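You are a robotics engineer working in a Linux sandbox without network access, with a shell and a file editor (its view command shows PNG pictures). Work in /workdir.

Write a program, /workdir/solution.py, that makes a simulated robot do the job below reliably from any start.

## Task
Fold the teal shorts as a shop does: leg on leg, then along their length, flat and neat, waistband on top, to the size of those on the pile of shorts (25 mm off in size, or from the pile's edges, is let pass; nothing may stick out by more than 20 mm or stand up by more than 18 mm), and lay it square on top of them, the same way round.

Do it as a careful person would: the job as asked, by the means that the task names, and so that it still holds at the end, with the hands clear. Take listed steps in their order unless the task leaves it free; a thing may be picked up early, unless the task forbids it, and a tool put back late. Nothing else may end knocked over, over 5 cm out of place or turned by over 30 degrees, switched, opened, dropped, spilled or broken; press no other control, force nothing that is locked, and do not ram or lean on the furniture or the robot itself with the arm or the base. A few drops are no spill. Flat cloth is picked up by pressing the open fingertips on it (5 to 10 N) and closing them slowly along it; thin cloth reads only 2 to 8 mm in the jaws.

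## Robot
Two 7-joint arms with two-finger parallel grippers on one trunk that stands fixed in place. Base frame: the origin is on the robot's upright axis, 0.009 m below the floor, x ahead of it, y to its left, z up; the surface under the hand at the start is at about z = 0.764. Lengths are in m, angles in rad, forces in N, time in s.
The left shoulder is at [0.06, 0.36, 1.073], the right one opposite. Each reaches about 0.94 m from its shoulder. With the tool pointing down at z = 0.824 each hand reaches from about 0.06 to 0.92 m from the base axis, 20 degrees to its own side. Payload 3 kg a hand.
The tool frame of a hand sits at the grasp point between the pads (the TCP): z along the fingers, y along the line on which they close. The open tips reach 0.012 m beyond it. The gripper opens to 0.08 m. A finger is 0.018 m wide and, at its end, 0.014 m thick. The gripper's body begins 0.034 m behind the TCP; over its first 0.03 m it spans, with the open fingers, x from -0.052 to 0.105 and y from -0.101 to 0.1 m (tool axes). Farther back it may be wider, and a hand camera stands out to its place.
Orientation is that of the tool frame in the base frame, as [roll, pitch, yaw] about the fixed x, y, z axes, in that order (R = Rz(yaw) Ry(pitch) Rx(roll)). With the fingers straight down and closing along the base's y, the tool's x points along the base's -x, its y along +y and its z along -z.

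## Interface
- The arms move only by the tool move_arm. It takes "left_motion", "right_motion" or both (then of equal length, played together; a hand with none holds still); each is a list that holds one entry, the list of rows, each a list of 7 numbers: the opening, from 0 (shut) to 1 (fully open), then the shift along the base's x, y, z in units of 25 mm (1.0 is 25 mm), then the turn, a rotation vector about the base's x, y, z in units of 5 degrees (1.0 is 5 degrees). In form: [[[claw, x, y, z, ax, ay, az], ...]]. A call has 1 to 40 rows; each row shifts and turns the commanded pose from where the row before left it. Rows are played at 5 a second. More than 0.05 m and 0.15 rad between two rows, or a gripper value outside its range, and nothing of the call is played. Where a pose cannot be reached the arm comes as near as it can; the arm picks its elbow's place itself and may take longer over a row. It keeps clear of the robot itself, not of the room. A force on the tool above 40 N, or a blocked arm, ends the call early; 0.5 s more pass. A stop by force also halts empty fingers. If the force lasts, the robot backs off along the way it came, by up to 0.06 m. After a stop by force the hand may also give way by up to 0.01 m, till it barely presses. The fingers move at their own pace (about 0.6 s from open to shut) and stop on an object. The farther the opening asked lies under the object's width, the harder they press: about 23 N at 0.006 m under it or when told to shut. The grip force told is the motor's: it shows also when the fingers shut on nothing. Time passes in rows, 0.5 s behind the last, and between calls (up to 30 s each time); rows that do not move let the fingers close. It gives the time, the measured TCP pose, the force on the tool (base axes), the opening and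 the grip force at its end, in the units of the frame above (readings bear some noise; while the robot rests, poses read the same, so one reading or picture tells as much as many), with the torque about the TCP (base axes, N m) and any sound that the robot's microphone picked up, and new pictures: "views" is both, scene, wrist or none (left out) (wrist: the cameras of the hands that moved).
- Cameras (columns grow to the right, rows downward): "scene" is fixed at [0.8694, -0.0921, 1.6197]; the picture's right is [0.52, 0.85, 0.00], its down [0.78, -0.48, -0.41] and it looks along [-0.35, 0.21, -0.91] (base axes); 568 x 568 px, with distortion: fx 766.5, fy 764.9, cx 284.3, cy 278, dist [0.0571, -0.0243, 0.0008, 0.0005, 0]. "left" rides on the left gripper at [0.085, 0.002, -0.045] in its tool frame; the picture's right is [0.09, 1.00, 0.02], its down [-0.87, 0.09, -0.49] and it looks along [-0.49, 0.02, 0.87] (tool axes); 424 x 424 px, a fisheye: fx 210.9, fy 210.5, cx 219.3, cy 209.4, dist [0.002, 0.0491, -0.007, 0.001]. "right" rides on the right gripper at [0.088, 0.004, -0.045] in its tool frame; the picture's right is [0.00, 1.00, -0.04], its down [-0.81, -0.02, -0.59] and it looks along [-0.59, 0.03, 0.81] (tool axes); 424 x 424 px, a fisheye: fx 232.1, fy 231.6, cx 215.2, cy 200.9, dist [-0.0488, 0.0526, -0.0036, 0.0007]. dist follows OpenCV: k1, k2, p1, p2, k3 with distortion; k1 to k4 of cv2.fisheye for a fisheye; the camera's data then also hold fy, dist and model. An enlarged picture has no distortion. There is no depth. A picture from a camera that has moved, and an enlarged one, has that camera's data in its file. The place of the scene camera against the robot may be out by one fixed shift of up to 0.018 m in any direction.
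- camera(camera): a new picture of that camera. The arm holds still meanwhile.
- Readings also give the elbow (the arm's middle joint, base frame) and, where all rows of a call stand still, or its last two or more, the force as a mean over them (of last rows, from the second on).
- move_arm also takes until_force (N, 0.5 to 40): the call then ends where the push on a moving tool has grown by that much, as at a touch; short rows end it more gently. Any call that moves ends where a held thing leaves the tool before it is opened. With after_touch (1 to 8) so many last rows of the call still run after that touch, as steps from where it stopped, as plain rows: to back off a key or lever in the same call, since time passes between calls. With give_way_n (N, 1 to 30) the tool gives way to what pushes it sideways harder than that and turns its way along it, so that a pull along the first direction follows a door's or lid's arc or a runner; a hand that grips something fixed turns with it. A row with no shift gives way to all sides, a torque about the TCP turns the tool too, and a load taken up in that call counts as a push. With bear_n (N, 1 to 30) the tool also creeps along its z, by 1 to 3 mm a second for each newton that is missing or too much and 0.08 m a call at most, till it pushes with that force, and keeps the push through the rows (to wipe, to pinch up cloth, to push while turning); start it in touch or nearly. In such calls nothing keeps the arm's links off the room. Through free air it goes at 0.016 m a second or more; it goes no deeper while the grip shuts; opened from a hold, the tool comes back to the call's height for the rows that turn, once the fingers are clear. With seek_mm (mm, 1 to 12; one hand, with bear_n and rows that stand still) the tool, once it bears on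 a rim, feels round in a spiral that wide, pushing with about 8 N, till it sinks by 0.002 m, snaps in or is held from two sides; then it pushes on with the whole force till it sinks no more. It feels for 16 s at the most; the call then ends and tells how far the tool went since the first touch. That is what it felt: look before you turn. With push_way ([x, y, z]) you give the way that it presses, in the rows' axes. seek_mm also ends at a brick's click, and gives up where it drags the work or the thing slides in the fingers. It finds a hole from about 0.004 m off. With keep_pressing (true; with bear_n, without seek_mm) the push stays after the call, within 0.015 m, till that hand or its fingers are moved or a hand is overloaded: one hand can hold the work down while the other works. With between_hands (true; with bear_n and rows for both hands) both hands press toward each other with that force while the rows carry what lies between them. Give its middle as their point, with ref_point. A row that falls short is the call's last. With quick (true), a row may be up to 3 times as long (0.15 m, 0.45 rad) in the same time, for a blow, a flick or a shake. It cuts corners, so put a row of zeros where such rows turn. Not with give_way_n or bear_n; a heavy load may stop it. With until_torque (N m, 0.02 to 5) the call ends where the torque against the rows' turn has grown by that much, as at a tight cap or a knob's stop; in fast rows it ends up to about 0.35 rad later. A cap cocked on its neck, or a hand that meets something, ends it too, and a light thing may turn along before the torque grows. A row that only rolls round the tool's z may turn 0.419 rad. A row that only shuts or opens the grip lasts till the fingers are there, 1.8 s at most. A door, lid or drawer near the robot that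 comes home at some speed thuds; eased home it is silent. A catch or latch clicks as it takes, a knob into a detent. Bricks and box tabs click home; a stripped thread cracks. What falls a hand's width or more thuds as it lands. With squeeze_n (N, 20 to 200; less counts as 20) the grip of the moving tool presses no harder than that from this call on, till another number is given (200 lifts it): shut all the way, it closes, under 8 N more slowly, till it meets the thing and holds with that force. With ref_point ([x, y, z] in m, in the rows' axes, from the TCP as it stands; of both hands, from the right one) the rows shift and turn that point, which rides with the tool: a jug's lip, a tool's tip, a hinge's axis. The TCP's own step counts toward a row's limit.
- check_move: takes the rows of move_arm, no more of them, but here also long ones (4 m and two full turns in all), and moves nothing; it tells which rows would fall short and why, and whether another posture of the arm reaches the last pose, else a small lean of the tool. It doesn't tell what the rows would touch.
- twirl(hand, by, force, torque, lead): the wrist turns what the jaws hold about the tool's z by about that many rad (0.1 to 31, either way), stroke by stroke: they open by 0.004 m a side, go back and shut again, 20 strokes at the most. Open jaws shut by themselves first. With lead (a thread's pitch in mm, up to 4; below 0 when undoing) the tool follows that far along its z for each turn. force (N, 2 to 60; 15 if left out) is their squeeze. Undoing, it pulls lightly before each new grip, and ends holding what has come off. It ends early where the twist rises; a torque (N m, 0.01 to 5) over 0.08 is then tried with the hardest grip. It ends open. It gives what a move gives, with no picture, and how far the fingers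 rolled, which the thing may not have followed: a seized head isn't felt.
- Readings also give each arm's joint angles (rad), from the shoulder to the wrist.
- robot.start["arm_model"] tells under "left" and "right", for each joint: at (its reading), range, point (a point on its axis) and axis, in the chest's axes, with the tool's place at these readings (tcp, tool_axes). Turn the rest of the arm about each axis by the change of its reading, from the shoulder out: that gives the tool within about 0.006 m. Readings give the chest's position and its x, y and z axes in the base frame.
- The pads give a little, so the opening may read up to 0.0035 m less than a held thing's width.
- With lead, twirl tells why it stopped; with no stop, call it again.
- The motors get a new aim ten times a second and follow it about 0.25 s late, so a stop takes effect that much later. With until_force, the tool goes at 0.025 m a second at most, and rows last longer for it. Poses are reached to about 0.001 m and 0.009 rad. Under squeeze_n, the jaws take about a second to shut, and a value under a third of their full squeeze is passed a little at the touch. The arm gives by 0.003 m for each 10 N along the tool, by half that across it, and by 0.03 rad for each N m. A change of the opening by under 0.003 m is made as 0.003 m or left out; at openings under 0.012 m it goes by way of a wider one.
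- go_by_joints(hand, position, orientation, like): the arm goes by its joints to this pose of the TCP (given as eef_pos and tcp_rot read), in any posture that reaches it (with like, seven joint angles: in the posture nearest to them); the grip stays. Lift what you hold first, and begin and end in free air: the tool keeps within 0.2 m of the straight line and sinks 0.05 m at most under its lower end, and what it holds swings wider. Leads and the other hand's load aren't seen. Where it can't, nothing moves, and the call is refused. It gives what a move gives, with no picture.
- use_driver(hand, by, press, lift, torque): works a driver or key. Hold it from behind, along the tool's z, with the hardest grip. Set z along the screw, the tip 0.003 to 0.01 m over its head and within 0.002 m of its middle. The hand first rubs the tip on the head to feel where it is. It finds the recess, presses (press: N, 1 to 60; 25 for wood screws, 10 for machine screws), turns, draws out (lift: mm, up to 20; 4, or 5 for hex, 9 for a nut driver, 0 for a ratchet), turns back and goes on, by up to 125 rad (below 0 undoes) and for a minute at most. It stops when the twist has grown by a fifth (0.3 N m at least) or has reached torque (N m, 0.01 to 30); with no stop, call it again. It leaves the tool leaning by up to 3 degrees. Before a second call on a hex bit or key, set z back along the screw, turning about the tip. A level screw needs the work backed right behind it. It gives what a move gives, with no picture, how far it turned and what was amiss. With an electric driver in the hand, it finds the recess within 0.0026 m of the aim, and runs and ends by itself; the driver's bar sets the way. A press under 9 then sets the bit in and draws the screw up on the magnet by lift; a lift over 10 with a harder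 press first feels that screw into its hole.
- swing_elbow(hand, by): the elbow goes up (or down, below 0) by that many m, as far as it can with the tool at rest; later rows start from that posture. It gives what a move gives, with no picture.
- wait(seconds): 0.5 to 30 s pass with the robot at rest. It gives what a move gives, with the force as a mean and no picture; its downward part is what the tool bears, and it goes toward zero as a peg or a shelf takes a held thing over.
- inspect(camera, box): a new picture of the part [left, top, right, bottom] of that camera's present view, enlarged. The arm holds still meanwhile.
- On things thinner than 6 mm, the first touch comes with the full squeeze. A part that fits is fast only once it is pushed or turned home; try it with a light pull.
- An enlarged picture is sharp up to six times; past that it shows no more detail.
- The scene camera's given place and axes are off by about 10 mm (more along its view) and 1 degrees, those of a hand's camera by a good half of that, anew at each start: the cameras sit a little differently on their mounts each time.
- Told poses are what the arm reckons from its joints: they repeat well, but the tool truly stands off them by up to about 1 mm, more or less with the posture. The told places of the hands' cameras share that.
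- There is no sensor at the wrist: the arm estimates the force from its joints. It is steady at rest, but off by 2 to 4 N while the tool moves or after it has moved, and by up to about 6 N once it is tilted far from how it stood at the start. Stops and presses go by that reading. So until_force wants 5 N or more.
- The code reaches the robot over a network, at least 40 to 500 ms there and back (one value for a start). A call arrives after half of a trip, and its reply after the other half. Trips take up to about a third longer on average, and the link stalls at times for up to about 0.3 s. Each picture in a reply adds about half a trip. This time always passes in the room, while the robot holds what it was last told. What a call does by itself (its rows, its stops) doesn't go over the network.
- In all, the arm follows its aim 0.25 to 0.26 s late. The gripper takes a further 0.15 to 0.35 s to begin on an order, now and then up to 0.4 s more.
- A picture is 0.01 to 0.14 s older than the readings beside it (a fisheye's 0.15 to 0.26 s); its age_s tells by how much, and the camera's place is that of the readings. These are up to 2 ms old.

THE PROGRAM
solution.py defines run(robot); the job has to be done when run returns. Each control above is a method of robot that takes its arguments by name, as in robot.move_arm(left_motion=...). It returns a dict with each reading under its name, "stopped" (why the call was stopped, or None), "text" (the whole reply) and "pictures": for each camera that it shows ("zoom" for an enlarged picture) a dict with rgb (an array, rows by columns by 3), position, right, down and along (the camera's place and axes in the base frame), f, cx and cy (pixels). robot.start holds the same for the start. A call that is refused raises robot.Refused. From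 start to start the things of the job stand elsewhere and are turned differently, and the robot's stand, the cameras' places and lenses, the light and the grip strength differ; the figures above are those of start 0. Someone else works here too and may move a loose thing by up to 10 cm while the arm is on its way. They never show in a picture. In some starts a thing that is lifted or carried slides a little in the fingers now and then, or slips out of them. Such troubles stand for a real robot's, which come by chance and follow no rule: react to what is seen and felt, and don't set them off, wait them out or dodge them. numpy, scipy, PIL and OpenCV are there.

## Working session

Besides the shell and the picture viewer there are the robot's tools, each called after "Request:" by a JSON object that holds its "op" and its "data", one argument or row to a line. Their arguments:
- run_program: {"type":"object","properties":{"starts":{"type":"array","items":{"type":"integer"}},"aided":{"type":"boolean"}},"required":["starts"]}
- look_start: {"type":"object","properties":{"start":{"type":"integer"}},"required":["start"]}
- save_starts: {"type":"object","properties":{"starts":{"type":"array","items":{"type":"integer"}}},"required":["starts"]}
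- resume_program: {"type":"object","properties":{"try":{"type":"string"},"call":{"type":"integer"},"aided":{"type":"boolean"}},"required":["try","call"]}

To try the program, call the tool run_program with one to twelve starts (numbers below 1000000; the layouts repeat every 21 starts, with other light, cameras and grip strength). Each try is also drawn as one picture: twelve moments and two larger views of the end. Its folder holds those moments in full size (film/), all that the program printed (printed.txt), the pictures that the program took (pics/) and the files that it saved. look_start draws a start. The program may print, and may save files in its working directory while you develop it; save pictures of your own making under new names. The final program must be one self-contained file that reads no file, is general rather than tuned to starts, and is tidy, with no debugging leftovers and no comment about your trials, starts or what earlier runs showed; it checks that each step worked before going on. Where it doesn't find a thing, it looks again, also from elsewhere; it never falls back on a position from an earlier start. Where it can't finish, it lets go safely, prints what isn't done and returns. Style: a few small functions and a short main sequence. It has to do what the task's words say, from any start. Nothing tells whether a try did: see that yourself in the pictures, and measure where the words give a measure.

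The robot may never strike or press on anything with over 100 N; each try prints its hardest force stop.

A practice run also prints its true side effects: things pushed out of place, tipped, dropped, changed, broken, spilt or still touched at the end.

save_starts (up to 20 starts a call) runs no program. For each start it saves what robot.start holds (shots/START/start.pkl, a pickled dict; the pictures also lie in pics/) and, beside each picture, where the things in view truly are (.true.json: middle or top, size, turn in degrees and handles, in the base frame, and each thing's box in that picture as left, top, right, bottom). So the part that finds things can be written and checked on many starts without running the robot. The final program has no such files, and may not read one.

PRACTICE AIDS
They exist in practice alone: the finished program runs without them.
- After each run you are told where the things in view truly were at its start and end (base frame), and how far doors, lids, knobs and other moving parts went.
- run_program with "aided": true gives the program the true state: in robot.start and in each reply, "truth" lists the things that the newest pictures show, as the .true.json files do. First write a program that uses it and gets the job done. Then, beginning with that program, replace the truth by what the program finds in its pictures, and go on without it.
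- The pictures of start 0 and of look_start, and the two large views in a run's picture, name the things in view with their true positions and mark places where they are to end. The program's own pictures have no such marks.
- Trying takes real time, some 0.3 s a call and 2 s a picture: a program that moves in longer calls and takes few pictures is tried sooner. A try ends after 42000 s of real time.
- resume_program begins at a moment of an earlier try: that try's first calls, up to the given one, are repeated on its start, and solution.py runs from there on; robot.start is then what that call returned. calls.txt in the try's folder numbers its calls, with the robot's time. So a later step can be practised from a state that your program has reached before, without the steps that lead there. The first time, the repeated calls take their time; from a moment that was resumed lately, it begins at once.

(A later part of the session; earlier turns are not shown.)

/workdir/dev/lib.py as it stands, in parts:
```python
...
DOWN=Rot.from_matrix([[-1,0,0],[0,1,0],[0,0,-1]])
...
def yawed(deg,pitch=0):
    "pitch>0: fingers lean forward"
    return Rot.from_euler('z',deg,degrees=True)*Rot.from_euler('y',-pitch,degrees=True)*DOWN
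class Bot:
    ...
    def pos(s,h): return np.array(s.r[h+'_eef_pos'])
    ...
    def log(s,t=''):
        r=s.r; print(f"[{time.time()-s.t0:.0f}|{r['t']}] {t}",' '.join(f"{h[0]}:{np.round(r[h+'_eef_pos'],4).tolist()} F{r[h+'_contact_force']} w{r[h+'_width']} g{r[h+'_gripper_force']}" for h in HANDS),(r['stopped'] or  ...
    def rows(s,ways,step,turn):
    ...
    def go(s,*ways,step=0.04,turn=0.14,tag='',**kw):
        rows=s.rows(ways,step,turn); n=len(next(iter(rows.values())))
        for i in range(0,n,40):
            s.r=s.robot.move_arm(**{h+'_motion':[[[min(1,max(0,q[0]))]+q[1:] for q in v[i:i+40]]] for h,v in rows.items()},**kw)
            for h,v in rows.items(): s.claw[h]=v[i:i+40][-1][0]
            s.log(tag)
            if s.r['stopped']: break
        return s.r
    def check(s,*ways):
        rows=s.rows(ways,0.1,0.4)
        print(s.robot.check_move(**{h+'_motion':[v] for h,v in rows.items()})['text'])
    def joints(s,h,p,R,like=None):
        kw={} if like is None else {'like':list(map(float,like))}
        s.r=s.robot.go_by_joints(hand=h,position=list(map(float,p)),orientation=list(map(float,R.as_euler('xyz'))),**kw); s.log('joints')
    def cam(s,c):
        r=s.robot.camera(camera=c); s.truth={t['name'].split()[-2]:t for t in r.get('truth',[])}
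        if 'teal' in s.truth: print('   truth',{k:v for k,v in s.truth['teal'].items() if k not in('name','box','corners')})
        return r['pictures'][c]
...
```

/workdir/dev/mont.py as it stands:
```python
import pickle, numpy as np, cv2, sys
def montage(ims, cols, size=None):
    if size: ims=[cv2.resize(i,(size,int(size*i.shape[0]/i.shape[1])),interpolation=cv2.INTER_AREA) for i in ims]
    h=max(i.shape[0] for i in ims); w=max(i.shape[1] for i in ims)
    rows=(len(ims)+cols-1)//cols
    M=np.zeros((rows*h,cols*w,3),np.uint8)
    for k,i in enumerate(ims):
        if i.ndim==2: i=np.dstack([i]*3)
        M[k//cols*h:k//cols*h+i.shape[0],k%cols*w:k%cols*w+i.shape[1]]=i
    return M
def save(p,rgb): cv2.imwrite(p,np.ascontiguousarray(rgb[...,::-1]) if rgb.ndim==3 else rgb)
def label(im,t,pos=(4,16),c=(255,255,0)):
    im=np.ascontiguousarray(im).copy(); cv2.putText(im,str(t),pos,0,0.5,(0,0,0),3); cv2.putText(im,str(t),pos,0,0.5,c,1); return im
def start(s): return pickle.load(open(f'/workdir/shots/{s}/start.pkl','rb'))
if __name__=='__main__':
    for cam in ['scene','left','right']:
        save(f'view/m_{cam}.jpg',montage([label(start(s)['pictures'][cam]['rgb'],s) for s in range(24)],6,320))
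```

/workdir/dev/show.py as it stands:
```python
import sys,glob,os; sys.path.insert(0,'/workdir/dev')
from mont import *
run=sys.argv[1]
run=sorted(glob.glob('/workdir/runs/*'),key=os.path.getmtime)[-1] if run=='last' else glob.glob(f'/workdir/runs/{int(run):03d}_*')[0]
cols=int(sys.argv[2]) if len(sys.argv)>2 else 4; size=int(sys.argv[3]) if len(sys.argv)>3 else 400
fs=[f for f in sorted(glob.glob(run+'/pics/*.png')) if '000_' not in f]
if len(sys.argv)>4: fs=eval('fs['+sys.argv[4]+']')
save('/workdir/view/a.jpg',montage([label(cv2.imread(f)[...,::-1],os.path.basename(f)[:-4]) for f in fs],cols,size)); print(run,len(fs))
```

View /workdir/view/a.jpg

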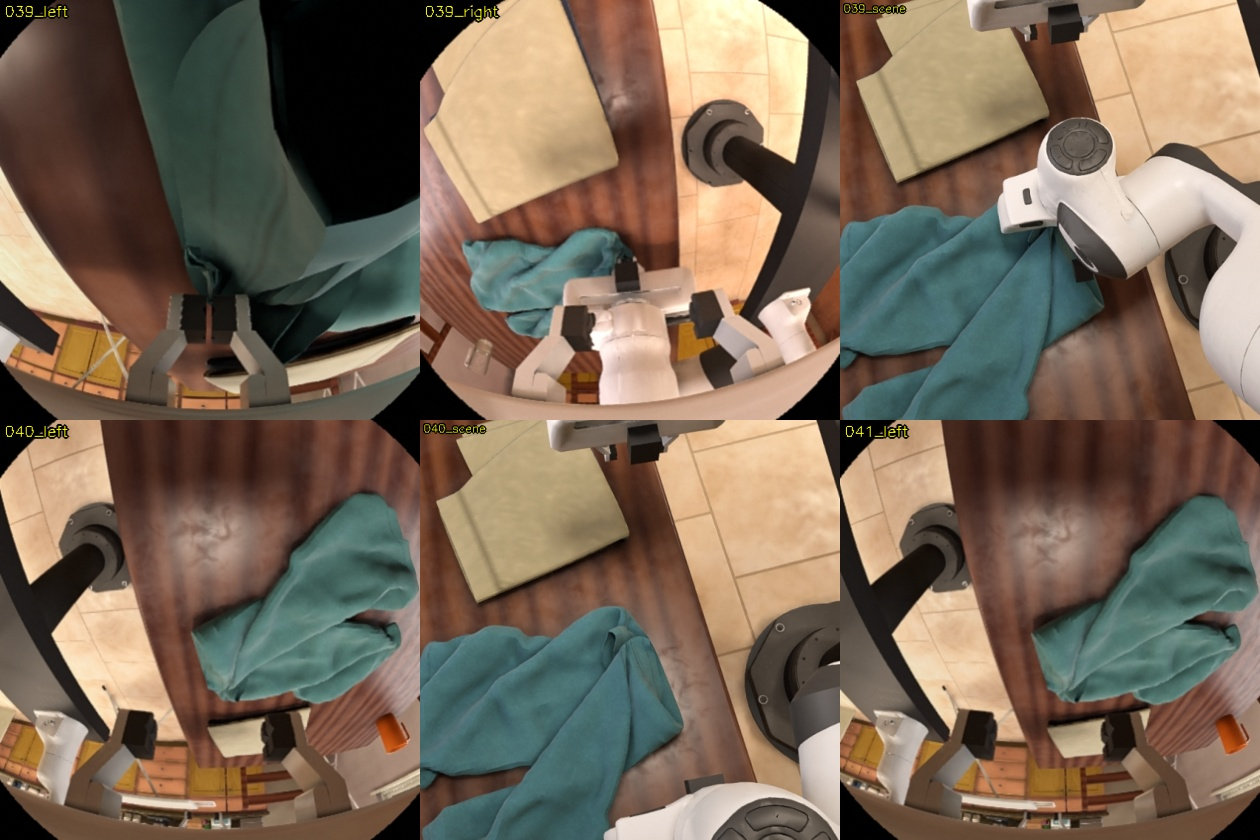

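```bash
cd /workdir; cat > solution.py <<'E'
import sys; sys.path.insert(0,'/workdir/dev')
from lib import *
def run(robot):
    b=Bot(robot); b.claw={'left':0,'right':0}; zt=0.746
    def both(x,z,pitch,**k):
        return {'left':([x,0.365,z],yawed(0,pitch)*Rot.from_euler('z',-90,degrees=True)),'right':([x,0.015,z],yawed(20,pitch)*Rot.from_euler('z',-70,degrees=True)),**k}
    b.go(both(0.36,1.31,0),both(0.36,0.84,0),both(0.6,0.81,0),both(0.76,0.79,15))
    b.cam('left')
    b.go({'left':(None,None,0.5),'right':(None,None,0.5),'n':1},both(0.78,zt+0.12,15))
    b.go({'left':([0.6,0.25,1.1],yawed(0,-10)),'right':([0.45,-0.1,1.0],yawed(0,0))},views='both')
    b.cam('left')
    n=np.array(b.truth['teal']['neck']); w=np.array([n[0]-0.02,n[1],zt]); c=np.array([n[0]-0.262,n[1]-0.008,zt])
    b.go({'left':(w+[0,0,.1],yawed(180),0.6),'right':(c+[0,0,.1],DOWN,0.6)},{'left':(w+[0,0,.035],),'right':(c+[0,0,.035],)})
    b.go({'left':(),'right':(),'n':8},bear_n=7)
    b.go({'left':(None,None,0),'right':(None,None,0),'n':8},bear_n=7,views='both')
    b.go({'left':(w+[0,0,.15],),'right':(c+[0,0,.15],)},views='both')
    b.go({'left':(w+[0,0,.36],),'right':(c+[0,0,.36],)},views='both')
    b.cam('left')
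E
```

```text
(no output)
```

Request:
{"op": "resume_program", "data": {
  "try": "008_start1",
  "call": 25,
  "aided": true
}}

```text
start 1: the program ran to its end; ended at 63 s after 11 calls; force stops 0; side effects: none; picture: runs/013_start1/film.png
truly, at the start (base frame, m): teal shorts middle [0.695, 0.125, 0.778], its own corners (two of the hem, then the upper outer ends) [[0.644, 0.16, 0.747], [0.673, 0.052, 0.747], [0.651, 0.033, 0.772], [0.601, 0.159, 0.751]], the middle of its top edge [0.694, 0.039, 0.791], 19% lying open; folded beige shorts middle [0.712, -0.297, 0.769]; folded blue shorts middle [0.708, -0.304, 0.754]
truly, at the end (base frame, m): teal shorts middle [0.567, 0.173, 0.734], its own corners (two of the hem, then the upper outer ends) [[0.45, -0.085, 0.642], [0.403, 0.421, 0.665], [0.78, 0.354, 0.761], [0.79, -0.002, 0.769]], the middle of its top edge [0.789, 0.182, 0.751], 75% lying open
[38|44.8]  l:[0.7599, 0.3651, 0.7889] F[-1.7, 0.9, 1.5] w0.0024 g15.1 r:[0.759, 0.0135, 0.7897] F[-0.7, 1.9, 0.8] w0.0029 g36.9  
   truth {'centre': [0.57, 0.174, 0.736], 'top_z': 0.808, 'own_corners': [[0.47, -0.084, 0.644], [0.415, 0.422, 0.664], [0.765, 0.35, 0.773], [0.766, 0.0, 0.797]], 'lies_open': 0.71, 'neck': [0.785, 0.183, 0.773]}
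[49|46.7]  l:[0.7804, 0.3655, 0.8654] F[0.4, 0.0, 0.4] w0.0403 g0.2 r:[0.7807, 0.0155, 0.8662] F[-0.5, 1.9, 0.6] w0.0401 g0.1  
[59|50.0]  l:[0.6007, 0.2504, 1.1005] F[-3.1, 0.4, 0.5] w0.0403 g0.0 r:[0.45, -0.1003, 1.0016] F[1.8, 2.2, 0.6] w0.0401 g0.0  
   truth {'centre': [0.567, 0.173, 0.734], 'top_z': 0.776, 'own_corners': [[0.45, -0.085, 0.642], [0.403, 0.421, 0.665], [0.78, 0.354, 0.761], [0.79, -0.002, 0.769]], 'lies_open': 0.75, 'neck': [0.789, 0.182, 0.751]}
[62|55.4]  l:[0.7183, 0.202, 0.9212] F[-2.7, 1.5, 0.8] w0.0463 g0.1 r:[0.5061, 0.102, 0.8849] F[-0.1, 1.4, 0.9] w0.0461 g0.0  
[64|57.6]  l:[0.7177, 0.2007, 0.904] F[-0.9, 0.7, 0.6] w0.0463 g0.0 r:[0.5057, 0.1021, 0.8727] F[1.0, 1.2, 2.4] w0.049 g0.0  
[67|60.1]  l:[0.7175, 0.2, 0.8912] F[-1.8, 1.0, 0.8] w0.0 g28.6 r:[0.5057, 0.1025, 0.8636] F[0.8, 0.5, 1.3] w0.0 g27.5  
[68|61.2]  l:[0.7344, 0.1942, 0.8925] F[-1.5, 0.2, 0.3] w0.0 g28.6 r:[0.5059, 0.1037, 0.8643] F[1.4, 1.7, 0.1] w0.0 g28.5  
[70|62.3]  l:[0.7392, 0.1923, 0.9231] F[-2.3, -1.7, 0.5] w0.0 g29.1 r:[0.5066, 0.1051, 0.8701] F[0.7, 0.9, 0.6] w0.0 g28.2  
   truth {'centre': [0.567, 0.173, 0.734], 'top_z': 0.776, 'own_corners': [[0.45, -0.085, 0.642], [0.403, 0.421, 0.665], [0.78, 0.354, 0.761], [0.79, -0.002, 0.769]], 'lies_open': 0.75, 'neck': [0.789, 0.182, 0.751]}
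```

```bash
cd /workdir; python3 dev/show.py last 5 380 2:; tail -12 runs/013*/calls.txt
```

```text
/workdir/runs/013_start1 14
25 38.0 s camera
26 44.8 s move_arm
27 44.9 s camera
28 46.7 s move_arm
29 50.0 s move_arm
30 50.4 s camera
31 55.4 s move_arm
32 57.6 s move_arm
33 60.1 s move_arm
34 61.2 s move_arm
35 62.3 s move_arm
36 62.8 s camera
```

View /workdir/view/a.jpg

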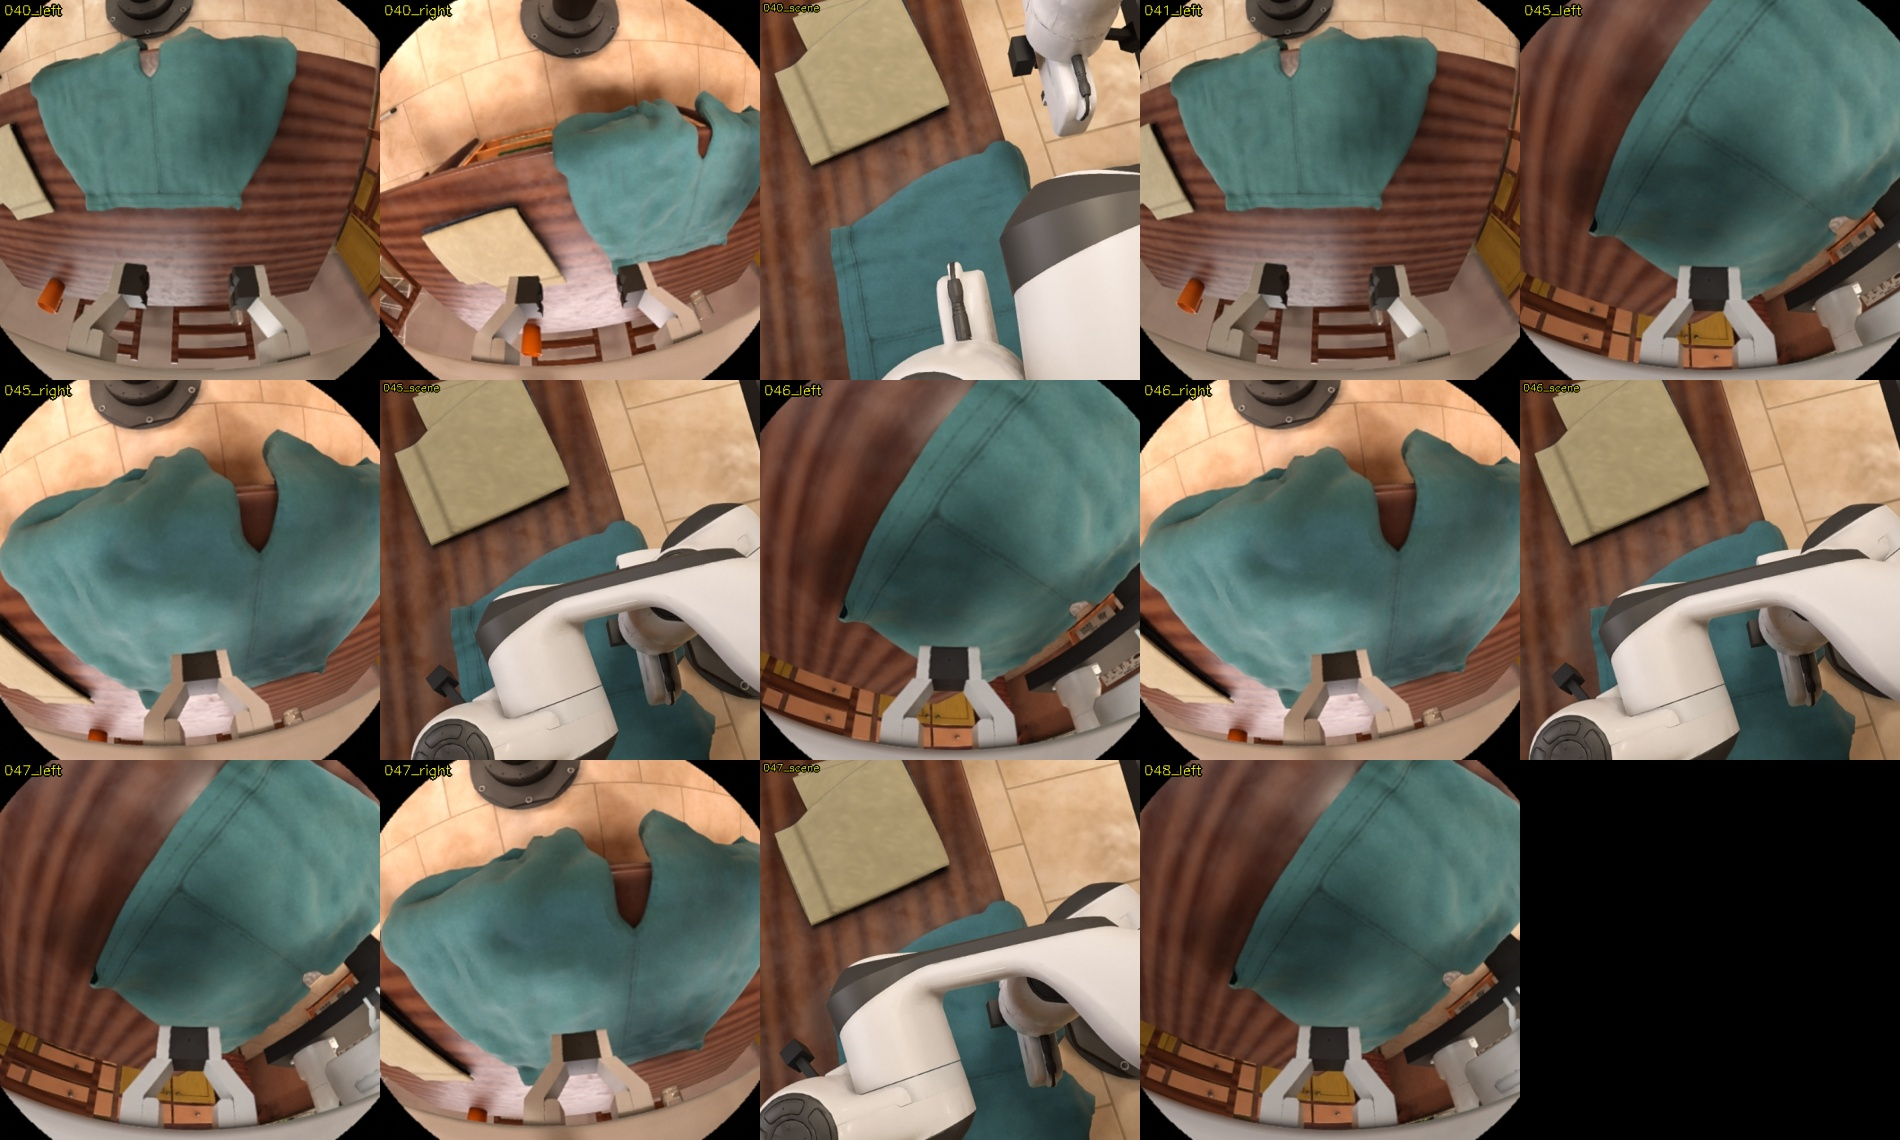

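```bash
cd /workdir; cat > solution.py <<'E'
import sys; sys.path.insert(0,'/workdir/dev')
from lib import *
def lean(yaw,az,t):
    return Rot.from_rotvec(np.radians(t)*np.array([np.sin(np.radians(az)),-np.cos(np.radians(az)),0]))*yawed(yaw)
def run(robot):
    b=Bot(robot); z=1.0
    b.log=lambda t='':None
    def test(name,l0,l1,r0,r1,ly,ry,lt=(0,0),rt=(0,0)):
        b.go({'left':([0.55,0.3,z],),'right':([0.55,-0.2,z],)})
        b.go({'left':(None,yawed(ly/2)),'right':(None,yawed(ry/2))},{'left':([*l0,z],lean(ly,*lt)),'right':([*r0,z],lean(ry,*rt))})
        w={'left':([*l1,z],),'right':([*r1,z],)}
        print(name); b.check(w); b.go(w,step=0.01)
        print('   ',b.pos('left'),b.pos('right'),np.linalg.norm(b.pos('left')-b.pos('right')).round(3),b.r['left_joint angles'],b.r['right_joint angles'])
        if name=='A': print(b.r['text'])
        b.go({'left':([*l0,z],),'right':([*r0,z],)},{'left':([0.55,0.3,z],yawed(ly/2)),'right':([0.55,-0.2,z],yawed(ry/2))},{'left':(None,DOWN),'right':(None,DOWN)})
    test('A',(.55,.4),(.55,.2),(.55,-.1),(.55,.15),0,0)
    test('B',(.55,.4),(.55,.2),(.55,-.1),(.55,.15),-90,90)
    test('B2',(.55,.4),(.55,.2),(.55,-.1),(.55,.15),-90,90,(-90,25),(90,25))
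    test('C',(.77,.4),(.77,.18),(.52,-.2),(.52,.18),0,0)
    test('D',(.77,.4),(.77,.18),(.52,-.2),(.52,.18),-90,90)
    test('E',(.77,.4),(.77,.18),(.52,-.2),(.52,.18),-90,-90,(0,0),(90,35))
    test('F',(.80,.4),(.80,.3),(.52,-.2),(.52,.3),90,-90,(-90,20),(90,35))
    test('G',(.80,.4),(.80,.3),(.52,-.2),(.52,.3),-90,-90,(-90,0),(90,35))
E
```

```text
(no output)
```

Request:
{"op": "run_program", "data": {
  "starts": [1],
  "aided": true
}}

```text
start 1: the program ran to its end; ended at 140 s after 42 calls; force stops 1, the hardest at 55 N; side effects: none; picture: runs/014_start1/film.png
truly, at the start (base frame, m): teal shorts middle [0.695, 0.125, 0.778], its own corners (two of the hem, then the upper outer ends) [[0.644, 0.16, 0.747], [0.673, 0.052, 0.747], [0.651, 0.033, 0.772], [0.601, 0.159, 0.751]], the middle of its top edge [0.694, 0.039, 0.791], 19% lying open; folded beige shorts middle [0.712, -0.297, 0.769]; folded blue shorts middle [0.708, -0.304, 0.754]
truly, at the end (base frame, m): teal shorts middle [0.695, 0.125, 0.778], its own corners (two of the hem, then the upper outer ends) [[0.644, 0.16, 0.747], [0.673, 0.052, 0.747], [0.651, 0.033, 0.772], [0.601, 0.159, 0.751]], the middle of its top edge [0.694, 0.039, 0.791], 19% lying open; folded beige shorts middle [0.712, -0.297, 0.769]; folded blue shorts middle [0.708, -0.304, 0.754]
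t_width: 0.0799
left_gripper_force: 0.0
left_joint angles: [1.721, -0.627, -1.477, 2.279, -0.632, 1.012, 0.667]
left_elbow: [0.168, 0.5249, 1.3329]
right_eef_pos: [0.5565, 0.0754, 0.9985]
right_tcp_rot: [3.049, 0.007, 3.137]
right_contact_force: [-0.2, 2.9, 0.1]
right_moment: [-0.44, -0.34, 0.17]
right_width: 0.0799
right_gripper_force: 0.1
right_joint angles: [0.442, 0.382, 0.293, 1.778, -0.051, 0.93, 0.744]
right_elbow: [0.2221, -0.2569, 1.337]
left joints allow a turn about the tool's z of: [4.712, -1.745]
right joints allow a turn about the tool's z of: [1.396, -4.887]
chest position: [0.0001, 0.0024, 1.073]
chest axes: [[1.0, -0.0008, 0.0001], [0.0008, 1.0, -0.0026], [-0.0001, 0.0026, 1.0]]
stops so far: 1, the hardest at 55 N
stopped in row 21 (left hand): the force on the tool passed its limit at 55 N (the readings are from after the stop) (hand on the other arm); the commanded pose is now the measured one
B
left hand would fall short: row 3 (row 3: the arm would meet the other arm; short by 0.013 m and 0.0 rad; another posture of the arm reaches the last pose)
right hand would fall short: row 3 (row 3: the arm would meet the other arm; short by 0.03 m and 0.0 rad; another posture of the arm reaches the last pose)
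    [0.5517 0.2281 0.9981] [0.5519 0.1249 1.    ] 0.103 [1.897, -0.895, -1.456, 2.225, -0.944, 1.246, -0.654] [0.513, 0.513, 0.321, 1.564, -0.168, 1.079, -0.695]
B2
every row is in reach
    [0.5511 0.202  0.9997] [0.5509 0.1473 1.0011] 0.055 [1.815, -1.164, -1.477, 2.299, -0.901, 1.018, -0.731] [0.501, 0.428, 0.288, 1.789, 0.33, 0.653, -1.058]
C
every row is in reach
    [0.7701 0.1778 0.9998] [0.5193 0.1791 0.9995] 0.251 [2.653, -1.22, -1.691, 1.223, -1.204, 1.583, 0.716] [0.597, 0.59, 0.349, 1.447, -0.209, 1.145, 0.984]
D
every row is in reach
    [0.7697 0.1776 1.0003] [0.52   0.1824 0.9994] 0.25 [2.649, -1.316, -1.566, 1.215, -1.332, 1.665, -0.834] [0.611, 0.595, 0.337, 1.435, -0.204, 1.145, -0.588]
E
every row is in reach
    [0.7698 0.1793 1.0003] [0.5199 0.1806 1.0004] 0.25 [2.641, -1.307, -1.578, 1.223, -1.316, 1.649, -0.833] [0.538, 0.417, 0.319, 1.854, 0.604, 0.517, 1.899]
F
every row is in reach
    [0.7999 0.3006 0.9999] [0.5202 0.2999 0.9999] 0.28 [2.407, -1.22, -1.752, 1.223, -0.864, 1.377, 1.983] [0.902, 0.679, 0.03, 1.417, 0.588, 0.634, 2.079]
G
every row is in reach
    [0.8    0.2992 1.0001] [0.5198 0.2996 0.9999] 0.28 [2.519, -1.319, -1.576, 1.154, -1.339, 1.667, -1.03] [0.892, 0.675, 0.044, 1.426, 0.581, 0.623, 2.082]
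```

```bash
cd /workdir; cat >> dev/lib.py <<'E'
def lean(yaw,az=0,t=0):
    "fingers lean by t degrees toward azimuth az"
    return Rot.from_rotvec(np.radians(t)*np.array([np.sin(np.radians(az)),-np.cos(np.radians(az)),0]))*yawed(yaw)
E
python3 - <<'E'
s=open('/workdir/dev/lib.py').read()
s=s.replace("""if not l.startswith(('left','right','t:','chest','stopped'))]""","""if not l.startswith(('left_','right_','t:','chest','stopped','left joints','right joints'))]""")
s=s.replace("""w{r[h+'_width']} g""","""q7 {r[h+'_joint angles'][6]:.1f} w{r[h+'_width']} g""")
open('/workdir/dev/lib.py','w').write(s)
E
cat > solution.py <<'E'
import sys; sys.path.insert(0,'/workdir/dev')
from lib import *
def run(robot):
    b=Bot(robot); zt=0.746
    b.cam('left')
    n=np.array(b.truth['teal']['neck']); w=np.array([n[0]-0.02,n[1],zt]); c=np.array([n[0]-0.262,n[1]-0.008,zt])
    b.go({'left':(None,yawed(-90))},{'left':(w+[0,0,.1],yawed(-179),0.6),'right':(c+[0,0,.1],DOWN,0.6)},{'left':(w+[0,0,.03],),'right':(c+[0,0,.03],)})
    b.go({'left':(),'right':(),'n':8},bear_n=7)
    b.go({'left':(None,None,0),'right':(None,None,0),'n':8},bear_n=7,views='wrist')
    b.go({'left':(w+[0,0,.15],),'right':(c+[0,0,.15],)},views='both')
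    b.go({'left':(w+[0,0,.36],),'right':(c+[0,0,.36],)},views='both')
    b.cam('left')
E
```

```text
(no output)
```

Request:
{"op": "resume_program", "data": {
  "try": "013_start1",
  "call": 30,
  "aided": true
}}

```text
start 1: the program ran to its end; ended at 64 s after 7 calls; force stops 0; side effects: none; picture: runs/015_start1/film.png
truly, at the start (base frame, m): teal shorts middle [0.695, 0.125, 0.778], its own corners (two of the hem, then the upper outer ends) [[0.644, 0.16, 0.747], [0.673, 0.052, 0.747], [0.651, 0.033, 0.772], [0.601, 0.159, 0.751]], the middle of its top edge [0.694, 0.039, 0.791], 19% lying open; folded beige shorts middle [0.712, -0.297, 0.769]; folded blue shorts middle [0.708, -0.304, 0.754]
truly, at the end (base frame, m): teal shorts middle [0.567, 0.173, 0.734], its own corners (two of the hem, then the upper outer ends) [[0.45, -0.085, 0.642], [0.403, 0.421, 0.665], [0.78, 0.354, 0.761], [0.79, -0.002, 0.769]], the middle of its top edge [0.789, 0.182, 0.751], 75% lying open
   truth {'centre': [0.567, 0.173, 0.734], 'top_z': 0.776, 'own_corners': [[0.45, -0.085, 0.642], [0.403, 0.421, 0.665], [0.78, 0.354, 0.761], [0.79, -0.002, 0.769]], 'lies_open': 0.75, 'neck': [0.789, 0.182, 0.751]}
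[4|56.1]  l:[0.7081, 0.2091, 0.9392] F[-0.6, 0.7, -1.0] q7 -2.5 w0.0463 g0.0 r:[0.4988, 0.0738, 0.9011] F[0.3, 1.4, 0.4] q7 0.5 w0.0461 g0.1 stopped in row 21 (left hand): the arm was blocked (arm near the other arm); the commanded pose is now the mea ['left hand out of reach, approached as far as the arm can: row 21 (row 21: the arm would meet the other arm; short by 0.018 m and 0.087 rad)', 'right hand out of reach, approached as far as the arm can: row 21 (row 21: the arm would meet the other arm; short by 0.019 m and 0.0 rad)', 'stops so far: 1']
[5|58.4]  l:[0.7077, 0.2065, 0.9182] F[-1.1, -0.7, -0.1] q7 -2.5 w0.0463 g0.1 r:[0.498, 0.0739, 0.8893] F[1.2, 0.9, 2.1] q7 0.5 w0.049 g0.0  ['stops so far: 1']
[7|61.0]  l:[0.7073, 0.2064, 0.9079] F[-0.8, 1.2, 1.0] q7 -2.5 w0.0 g28.3 r:[0.498, 0.0738, 0.8864] F[0.8, 1.1, 1.2] q7 0.5 w0.0 g28.6  ['stops so far: 1']
[9|62.4]  l:[0.7272, 0.1985, 0.9039] F[-2.5, -0.6, 0.5] q7 -2.5 w0.0 g29.2 r:[0.4982, 0.0772, 0.8865] F[0.6, 0.4, 1.0] q7 0.5 w0.0 g28.5  ['right hand out of reach, approached as far as the arm can: row 1 (row 1: the arm would meet the other arm; short by 0.032 m and 0.0 rad)', 'stops so far: 1']
[11|63.5]  l:[0.7335, 0.1959, 0.932] F[-1.5, 0.5, 0.0] q7 -2.5 w0.0 g28.5 r:[0.5005, 0.0824, 0.9014] F[1.4, 0.5, 0.1] q7 0.5 w0.0 g28.8  ['right hand out of reach, approached as far as the arm can: row 1 (row 1: the arm would meet the other arm; short by 0.019 m and 0.0 rad)', 'stops so far: 1']
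   truth {'centre': [0.567, 0.173, 0.734], 'top_z': 0.776, 'own_corners': [[0.45, -0.085, 0.642], [0.403, 0.421, 0.665], [0.78, 0.354, 0.761], [0.79, -0.002, 0.769]], 'lies_open': 0.75, 'neck': [0.789, 0.182, 0.751]}
```

```bash
cd /workdir; python3 dev/show.py last 4 400 2:10; tail -2 runs/015*/calls.txt
```

```text
/workdir/runs/015_start1 8
36 63.5 s move_arm
37 64.0 s camera
```

View /workdir/view/a.jpg

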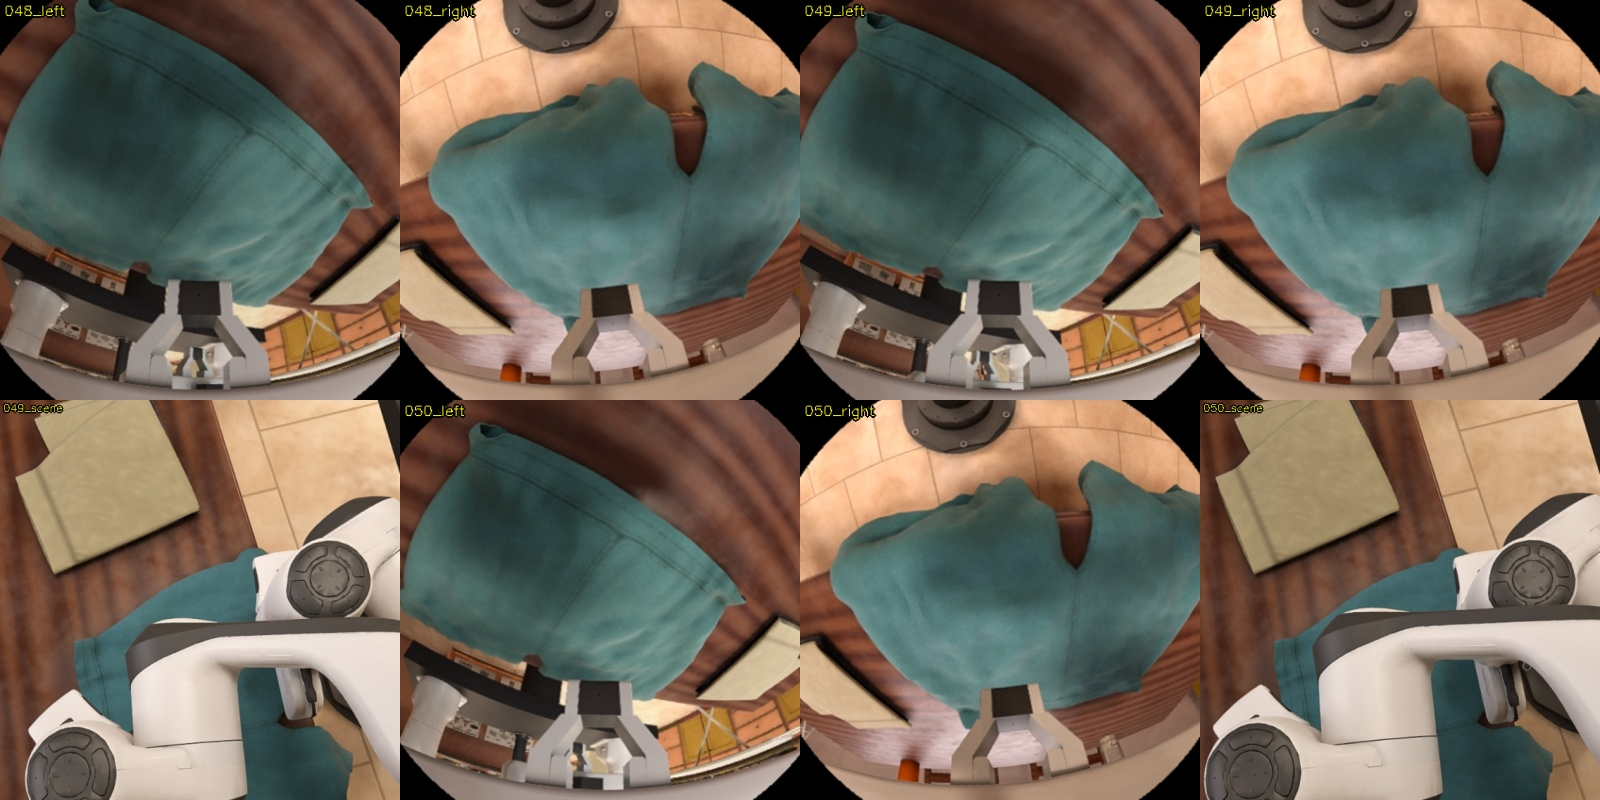

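```bash
cd /workdir; cat > solution.py <<'E'
import sys; sys.path.insert(0,'/workdir/dev')
from lib import *
def run(robot):
    b=Bot(robot); zt=0.746
    b.cam('left')
    n=np.array(b.truth['teal']['neck']); w=np.array([n[0]-0.018,n[1],zt])
    b.go({'left':(w+[0,0,.1],DOWN,0.6),'right':([0.7,-0.2,1.0],yawed(80,10))},{'left':(w+[0,0,.03],)})
    b.go({'left':(),'n':8},bear_n=7)
    b.go({'left':(None,None,0),'n':8},bear_n=7,views='wrist')
    b.go({'left':(w+[0,0,.10],),'right':()},views='wrist')
    b.go({'left':(w+[0,0,.23],),'right':()},views='wrist')
    b.cam('scene')
    b.go({'left':(w+[0,0.25,.03],),'right':([0.65,0.0,1.0],)},views='wrist')
    b.cam('scene')
E
```

```text
(no output)
```

Request:
{"op": "resume_program", "data": {
  "try": "013_start1",
  "call": 30,
  "aided": true
}}

```text
start 1: the program ran to its end; ended at 71 s after 9 calls; force stops 0; side effects: teal shorts is still touched; picture: runs/016_start1/film.png
truly, at the start (base frame, m): teal shorts middle [0.695, 0.125, 0.778], its own corners (two of the hem, then the upper outer ends) [[0.644, 0.16, 0.747], [0.673, 0.052, 0.747], [0.651, 0.033, 0.772], [0.601, 0.159, 0.751]], the middle of its top edge [0.694, 0.039, 0.791], 19% lying open; folded beige shorts middle [0.712, -0.297, 0.769]; folded blue shorts middle [0.708, -0.304, 0.754]
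truly, at the end (base frame, m): teal shorts middle [0.608, 0.26, 0.756], its own corners (two of the hem, then the upper outer ends) [[0.51, 0.005, 0.763], [0.406, 0.382, 0.692], [0.817, 0.355, 0.754], [0.794, 0.269, 0.794]], the middle of its top edge [0.789, 0.43, 0.782], 57% lying open; folded beige shorts middle [0.712, -0.297, 0.769]; sparkling water jug middle [1.172, 0.427, 0.811], turned 5.0 degrees; folded blue shorts middle [0.708, -0.304, 0.754]
   truth {'centre': [0.567, 0.173, 0.734], 'top_z': 0.776, 'own_corners': [[0.45, -0.085, 0.642], [0.403, 0.421, 0.665], [0.78, 0.354, 0.761], [0.79, -0.002, 0.769]], 'lies_open': 0.75, 'neck': [0.789, 0.182, 0.751]}
[2|54.0]  l:[0.7712, 0.1806, 0.7767] F[-1.7, 0.7, 1.4] q7 -0.1 w0.0463 g0.0 r:[0.699, -0.2, 0.9995] F[0.7, 1.2, 1.1] q7 -1.5 w0.0401 g0.0  
[8|56.3]  l:[0.7705, 0.1811, 0.7629] F[-1.7, 0.1, 1.9] q7 -0.1 w0.0463 g0.1 r:[0.6992, -0.2, 0.9994] F[0.7, 1.4, 1.0] q7 -1.5 w0.0401 g0.0  
[39|63.8]  l:[0.7709, 0.1808, 0.7614] F[-1.9, 0.7, 6.1] q7 -0.1 w0.0086 g17.8 r:[0.6991, -0.2001, 0.9995] F[0.6, 1.4, 0.8] q7 -1.5 w0.0401 g0.1  
[48|65.8]  l:[0.7707, 0.1821, 0.8428] F[-2.5, 1.0, -1.3] q7 -0.1 w0.0029 g37.1 r:[0.6992, -0.2, 0.9994] F[0.3, 0.9, 1.7] q7 -1.5 w0.0401 g0.1  
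[56|67.4]  l:[0.7707, 0.1825, 0.9755] F[-2.2, 0.1, -2.6] q7 -0.1 w0.0029 g36.9 r:[0.6994, -0.2, 0.9992] F[0.4, 1.4, 1.8] q7 -1.5 w0.0401 g0.0  
   truth {'centre': [0.586, 0.177, 0.785], 'top_z': 0.981, 'own_corners': [[0.441, -0.039, 0.684], [0.405, 0.382, 0.697], [0.786, 0.259, 0.814], [0.795, 0.098, 0.818]], 'lies_open': 0.61, 'neck': [0.788, 0.181, 0.981]}
[69|70.1]  l:[0.7716, 0.4312, 0.7772] F[-2.0, -1.5, 0.3] q7 -0.6 w0.0029 g36.8 r:[0.65, 0.0, 1.0006] F[-0.5, 1.0, 1.1] q7 -1.2 w0.0401 g0.1  
   truth {'centre': [0.608, 0.26, 0.756], 'top_z': 0.802, 'own_corners': [[0.51, 0.005, 0.763], [0.405, 0.382, 0.692], [0.817, 0.355, 0.754], [0.794, 0.269, 0.794]], 'lies_open': 0.57, 'neck': [0.788, 0.431, 0.782]}
```

```bash
cd /workdir; python3 dev/show.py last 5 380 2:11; tail -2 runs/016*/calls.txt
```

```text
/workdir/runs/016_start1 9
38 70.1 s move_arm
39 70.4 s camera
```

View /workdir/view/a.jpg

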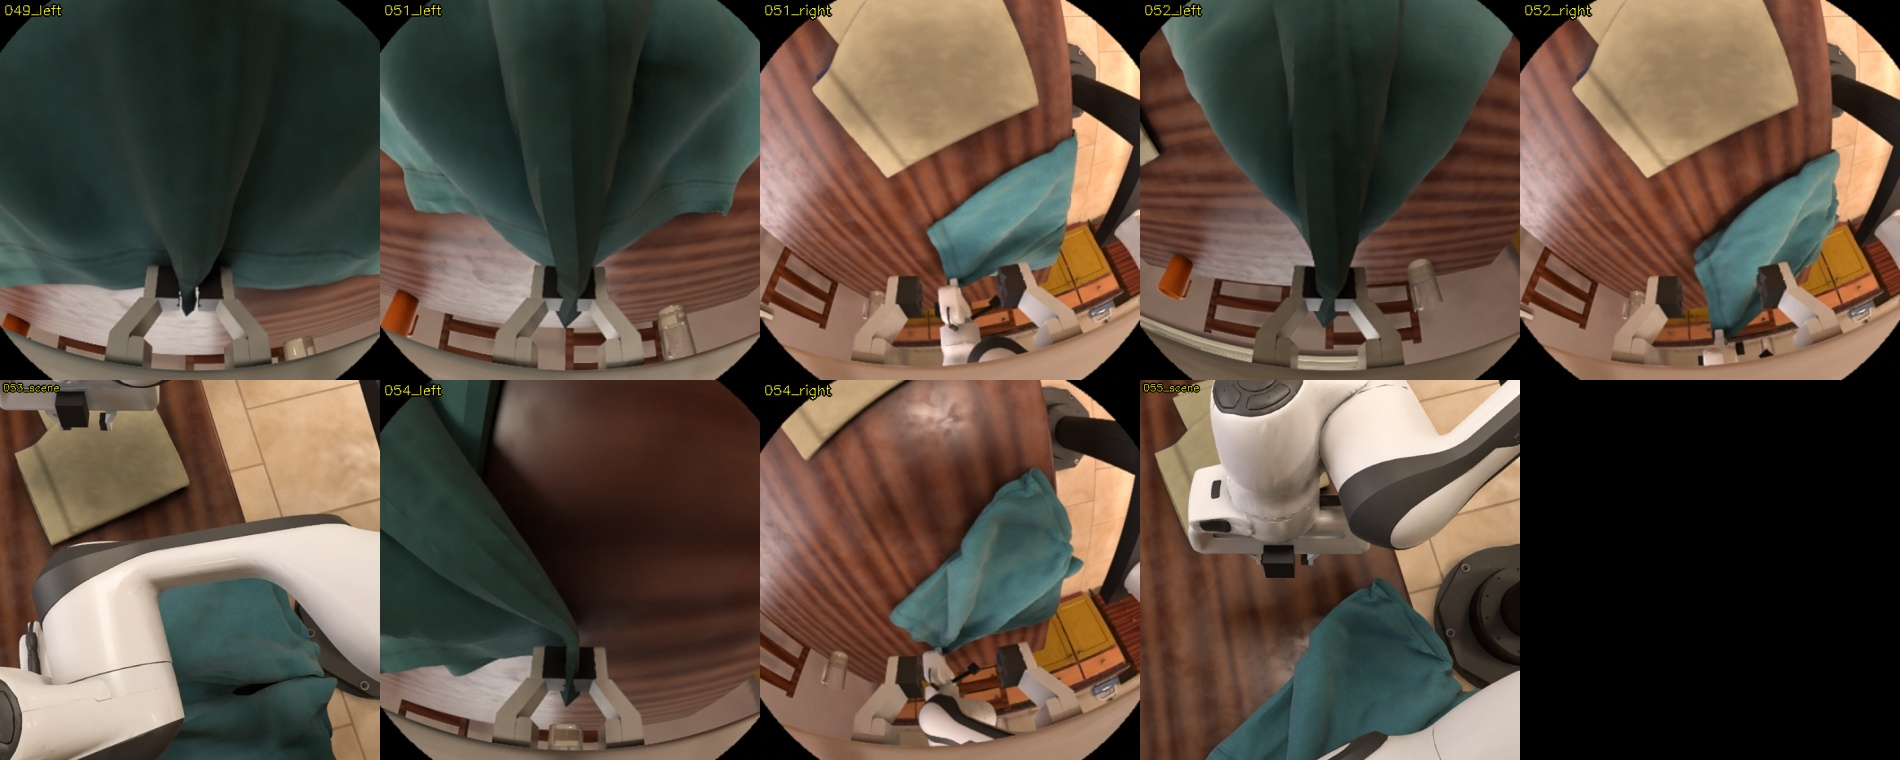

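```bash
cd /workdir; cat > solution.py <<'E'
import sys; sys.path.insert(0,'/workdir/dev')
from lib import *
def run(robot):
    b=Bot(robot); zt=0.746
    b.cam('left')
    n=np.array(b.truth['teal']['neck']); w=np.array([n[0]-0.018,n[1],zt]); c=np.array([n[0]-0.272,n[1]-0.008,zt])
    b.joints('left',w+[0,0,.15],yawed(-179),like=[2.4,-1.4,-1.6,1.2,-1.3,1.6,-2.4]); print(b.r['left_joint angles'],b.r['left_elbow'])
    b.go({'left':(w+[0,0,.1],None,0.5),'right':(c+[0,0,.1],DOWN,0.5)},{'left':(w+[0,0,.03],),'right':(c+[0,0,.03],)},{'left':(w+[0,0,.0145],),'right':(c+[0,0,.0145],),'n':3})
    b.go({'left':(None,None,0),'right':(None,None,0),'n':4},views='wrist')
    b.go({'left':(w+[0,0,.15],),'right':(c+[0,0,.15],)},{'left':(w+[0,0,.38],),'right':(c+[0,0,.38],)},views='both')
    b.cam('left')
    b.go({'left':(w+[0,-0.13,.33],),'right':(c+[0,-0.13,.33],)},{'left':(w+[0,0.14,.03],),'right':(c+[0,0.14,.03],lean(0,90,15))},views='both')
    b.cam('left')
    b.go({'right':(None,None,0.5),'n':1},{'right':(c+[0,0.14,.1],)},{'right':([0.55,0.0,1.05],yawed(60))},views='wrist')
E
```

```text
(no output)
```

Request:
{"op": "resume_program", "data": {
  "try": "013_start1",
  "call": 30,
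  "aided": true
}}

```text
start 1: the program ran to its end; ended at 78 s after 9 calls; force stops 0; side effects: teal shorts is still touched; picture: runs/017_start1/film.png
truly, at the start (base frame, m): teal shorts middle [0.695, 0.125, 0.778], its own corners (two of the hem, then the upper outer ends) [[0.644, 0.16, 0.747], [0.673, 0.052, 0.747], [0.651, 0.033, 0.772], [0.601, 0.159, 0.751]], the middle of its top edge [0.694, 0.039, 0.791], 19% lying open; folded beige shorts middle [0.712, -0.297, 0.769]; folded blue shorts middle [0.708, -0.304, 0.754]
truly, at the end (base frame, m): teal shorts middle [0.739, 0.146, 0.866], its own corners (two of the hem, then the upper outer ends) [[0.643, 0.007, 0.756], [0.639, 0.135, 0.747], [0.771, 0.241, 0.97], [0.855, 0.18, 0.952]], the middle of its top edge [0.786, 0.15, 1.108], 25% lying open
   truth {'centre': [0.567, 0.173, 0.734], 'top_z': 0.776, 'own_corners': [[0.45, -0.085, 0.642], [0.403, 0.421, 0.665], [0.78, 0.354, 0.761], [0.79, -0.002, 0.769]], 'lies_open': 0.75, 'neck': [0.789, 0.182, 0.751]}
[6|59.1] joints l:[0.7704, 0.1816, 0.8958] F[-2.6, 0.3, 0.9] q7 -2.4 w0.0403 g0.0 r:[0.4501, -0.0998, 1.0015] F[0.1, 1.8, 1.5] q7 0.8 w0.0401 g0.1  
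[2.611, -1.4, -1.7, 1.306, -1.37, 1.491, -2.368] [0.3721, 0.4479, 1.1159]
[12|62.5]  l:[0.772, 0.182, 0.7619] F[-3.0, -0.2, 3.4] q7 -2.4 w0.0403 g0.0 r:[0.5164, 0.1738, 0.7608] F[-0.1, 1.0, 4.5] q7 0.5 w0.0401 g0.0  
[71|70.0]  l:[0.7718, 0.1819, 0.7628] F[-1.5, 0.4, 5.3] q7 -2.4 w0.0041 g11.6 r:[0.5166, 0.1737, 0.7606] F[1.5, 1.2, 4.6] q7 0.5 w0.0026 g37.3  
[89|73.0]  l:[0.7712, 0.1819, 1.124] F[-2.5, -0.2, 0.1] q7 -2.5 w0.0038 g11.0 r:[0.5167, 0.1733, 1.1248] F[1.2, 0.5, -1.3] q7 0.7 w0.0026 g37.2  
   truth {'centre': [0.58, 0.176, 0.977], 'top_z': 1.124, 'own_corners': [[0.459, 0.166, 0.809], [0.481, 0.212, 0.811], [0.784, 0.203, 0.949], [0.771, 0.152, 0.933]], 'lies_open': 0.16, 'neck': [0.789, 0.182, 1.116]}
[98|74.7]  l:[0.771, 0.1508, 1.1113] F[-2.8, -0.9, -1.0] q7 -2.5 w0.0038 g10.9 r:[0.5168, 0.1096, 1.0994] F[2.5, 1.7, -0.3] q7 0.6 w0.0026 g36.9  ['left hand out of reach, approached as far as the arm can: row 2 (row 2: joint 1 at its end (1 is at the shoulder); short by 0.036 m and 0.0 rad)']
   truth {'centre': [0.579, 0.141, 0.958], 'top_z': 1.108, 'own_corners': [[0.443, 0.157, 0.79], [0.452, 0.208, 0.801], [0.786, 0.184, 0.94], [0.778, 0.127, 0.92]], 'lies_open': 0.15, 'neck': [0.789, 0.15, 1.104]}
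[110|77.5]  l:[0.771, 0.1508, 1.1115] F[-1.7, 0.6, -0.5] q7 -2.5 w0.0036 g10.0 r:[0.5167, 0.1541, 1.0449] F[-0.2, 1.7, 0.6] q7 0.6 w0.0396 g0.1  ['right hand out of reach, approached as far as the arm can: row 4 (row 4: the arm would meet the other arm; short by 0.036 m and 0.0 rad)']
```

```bash
cd /workdir; python3 dev/show.py last 6 320 2:; tail -9 runs/017*/calls.txt
```

```text
/workdir/runs/017_start1 11
31 50.7 s camera
32 59.1 s go_by_joints
33 62.5 s move_arm
34 70.0 s move_arm
35 73.0 s move_arm
36 73.4 s camera
37 74.7 s move_arm
38 75.1 s camera
39 77.5 s move_arm
```

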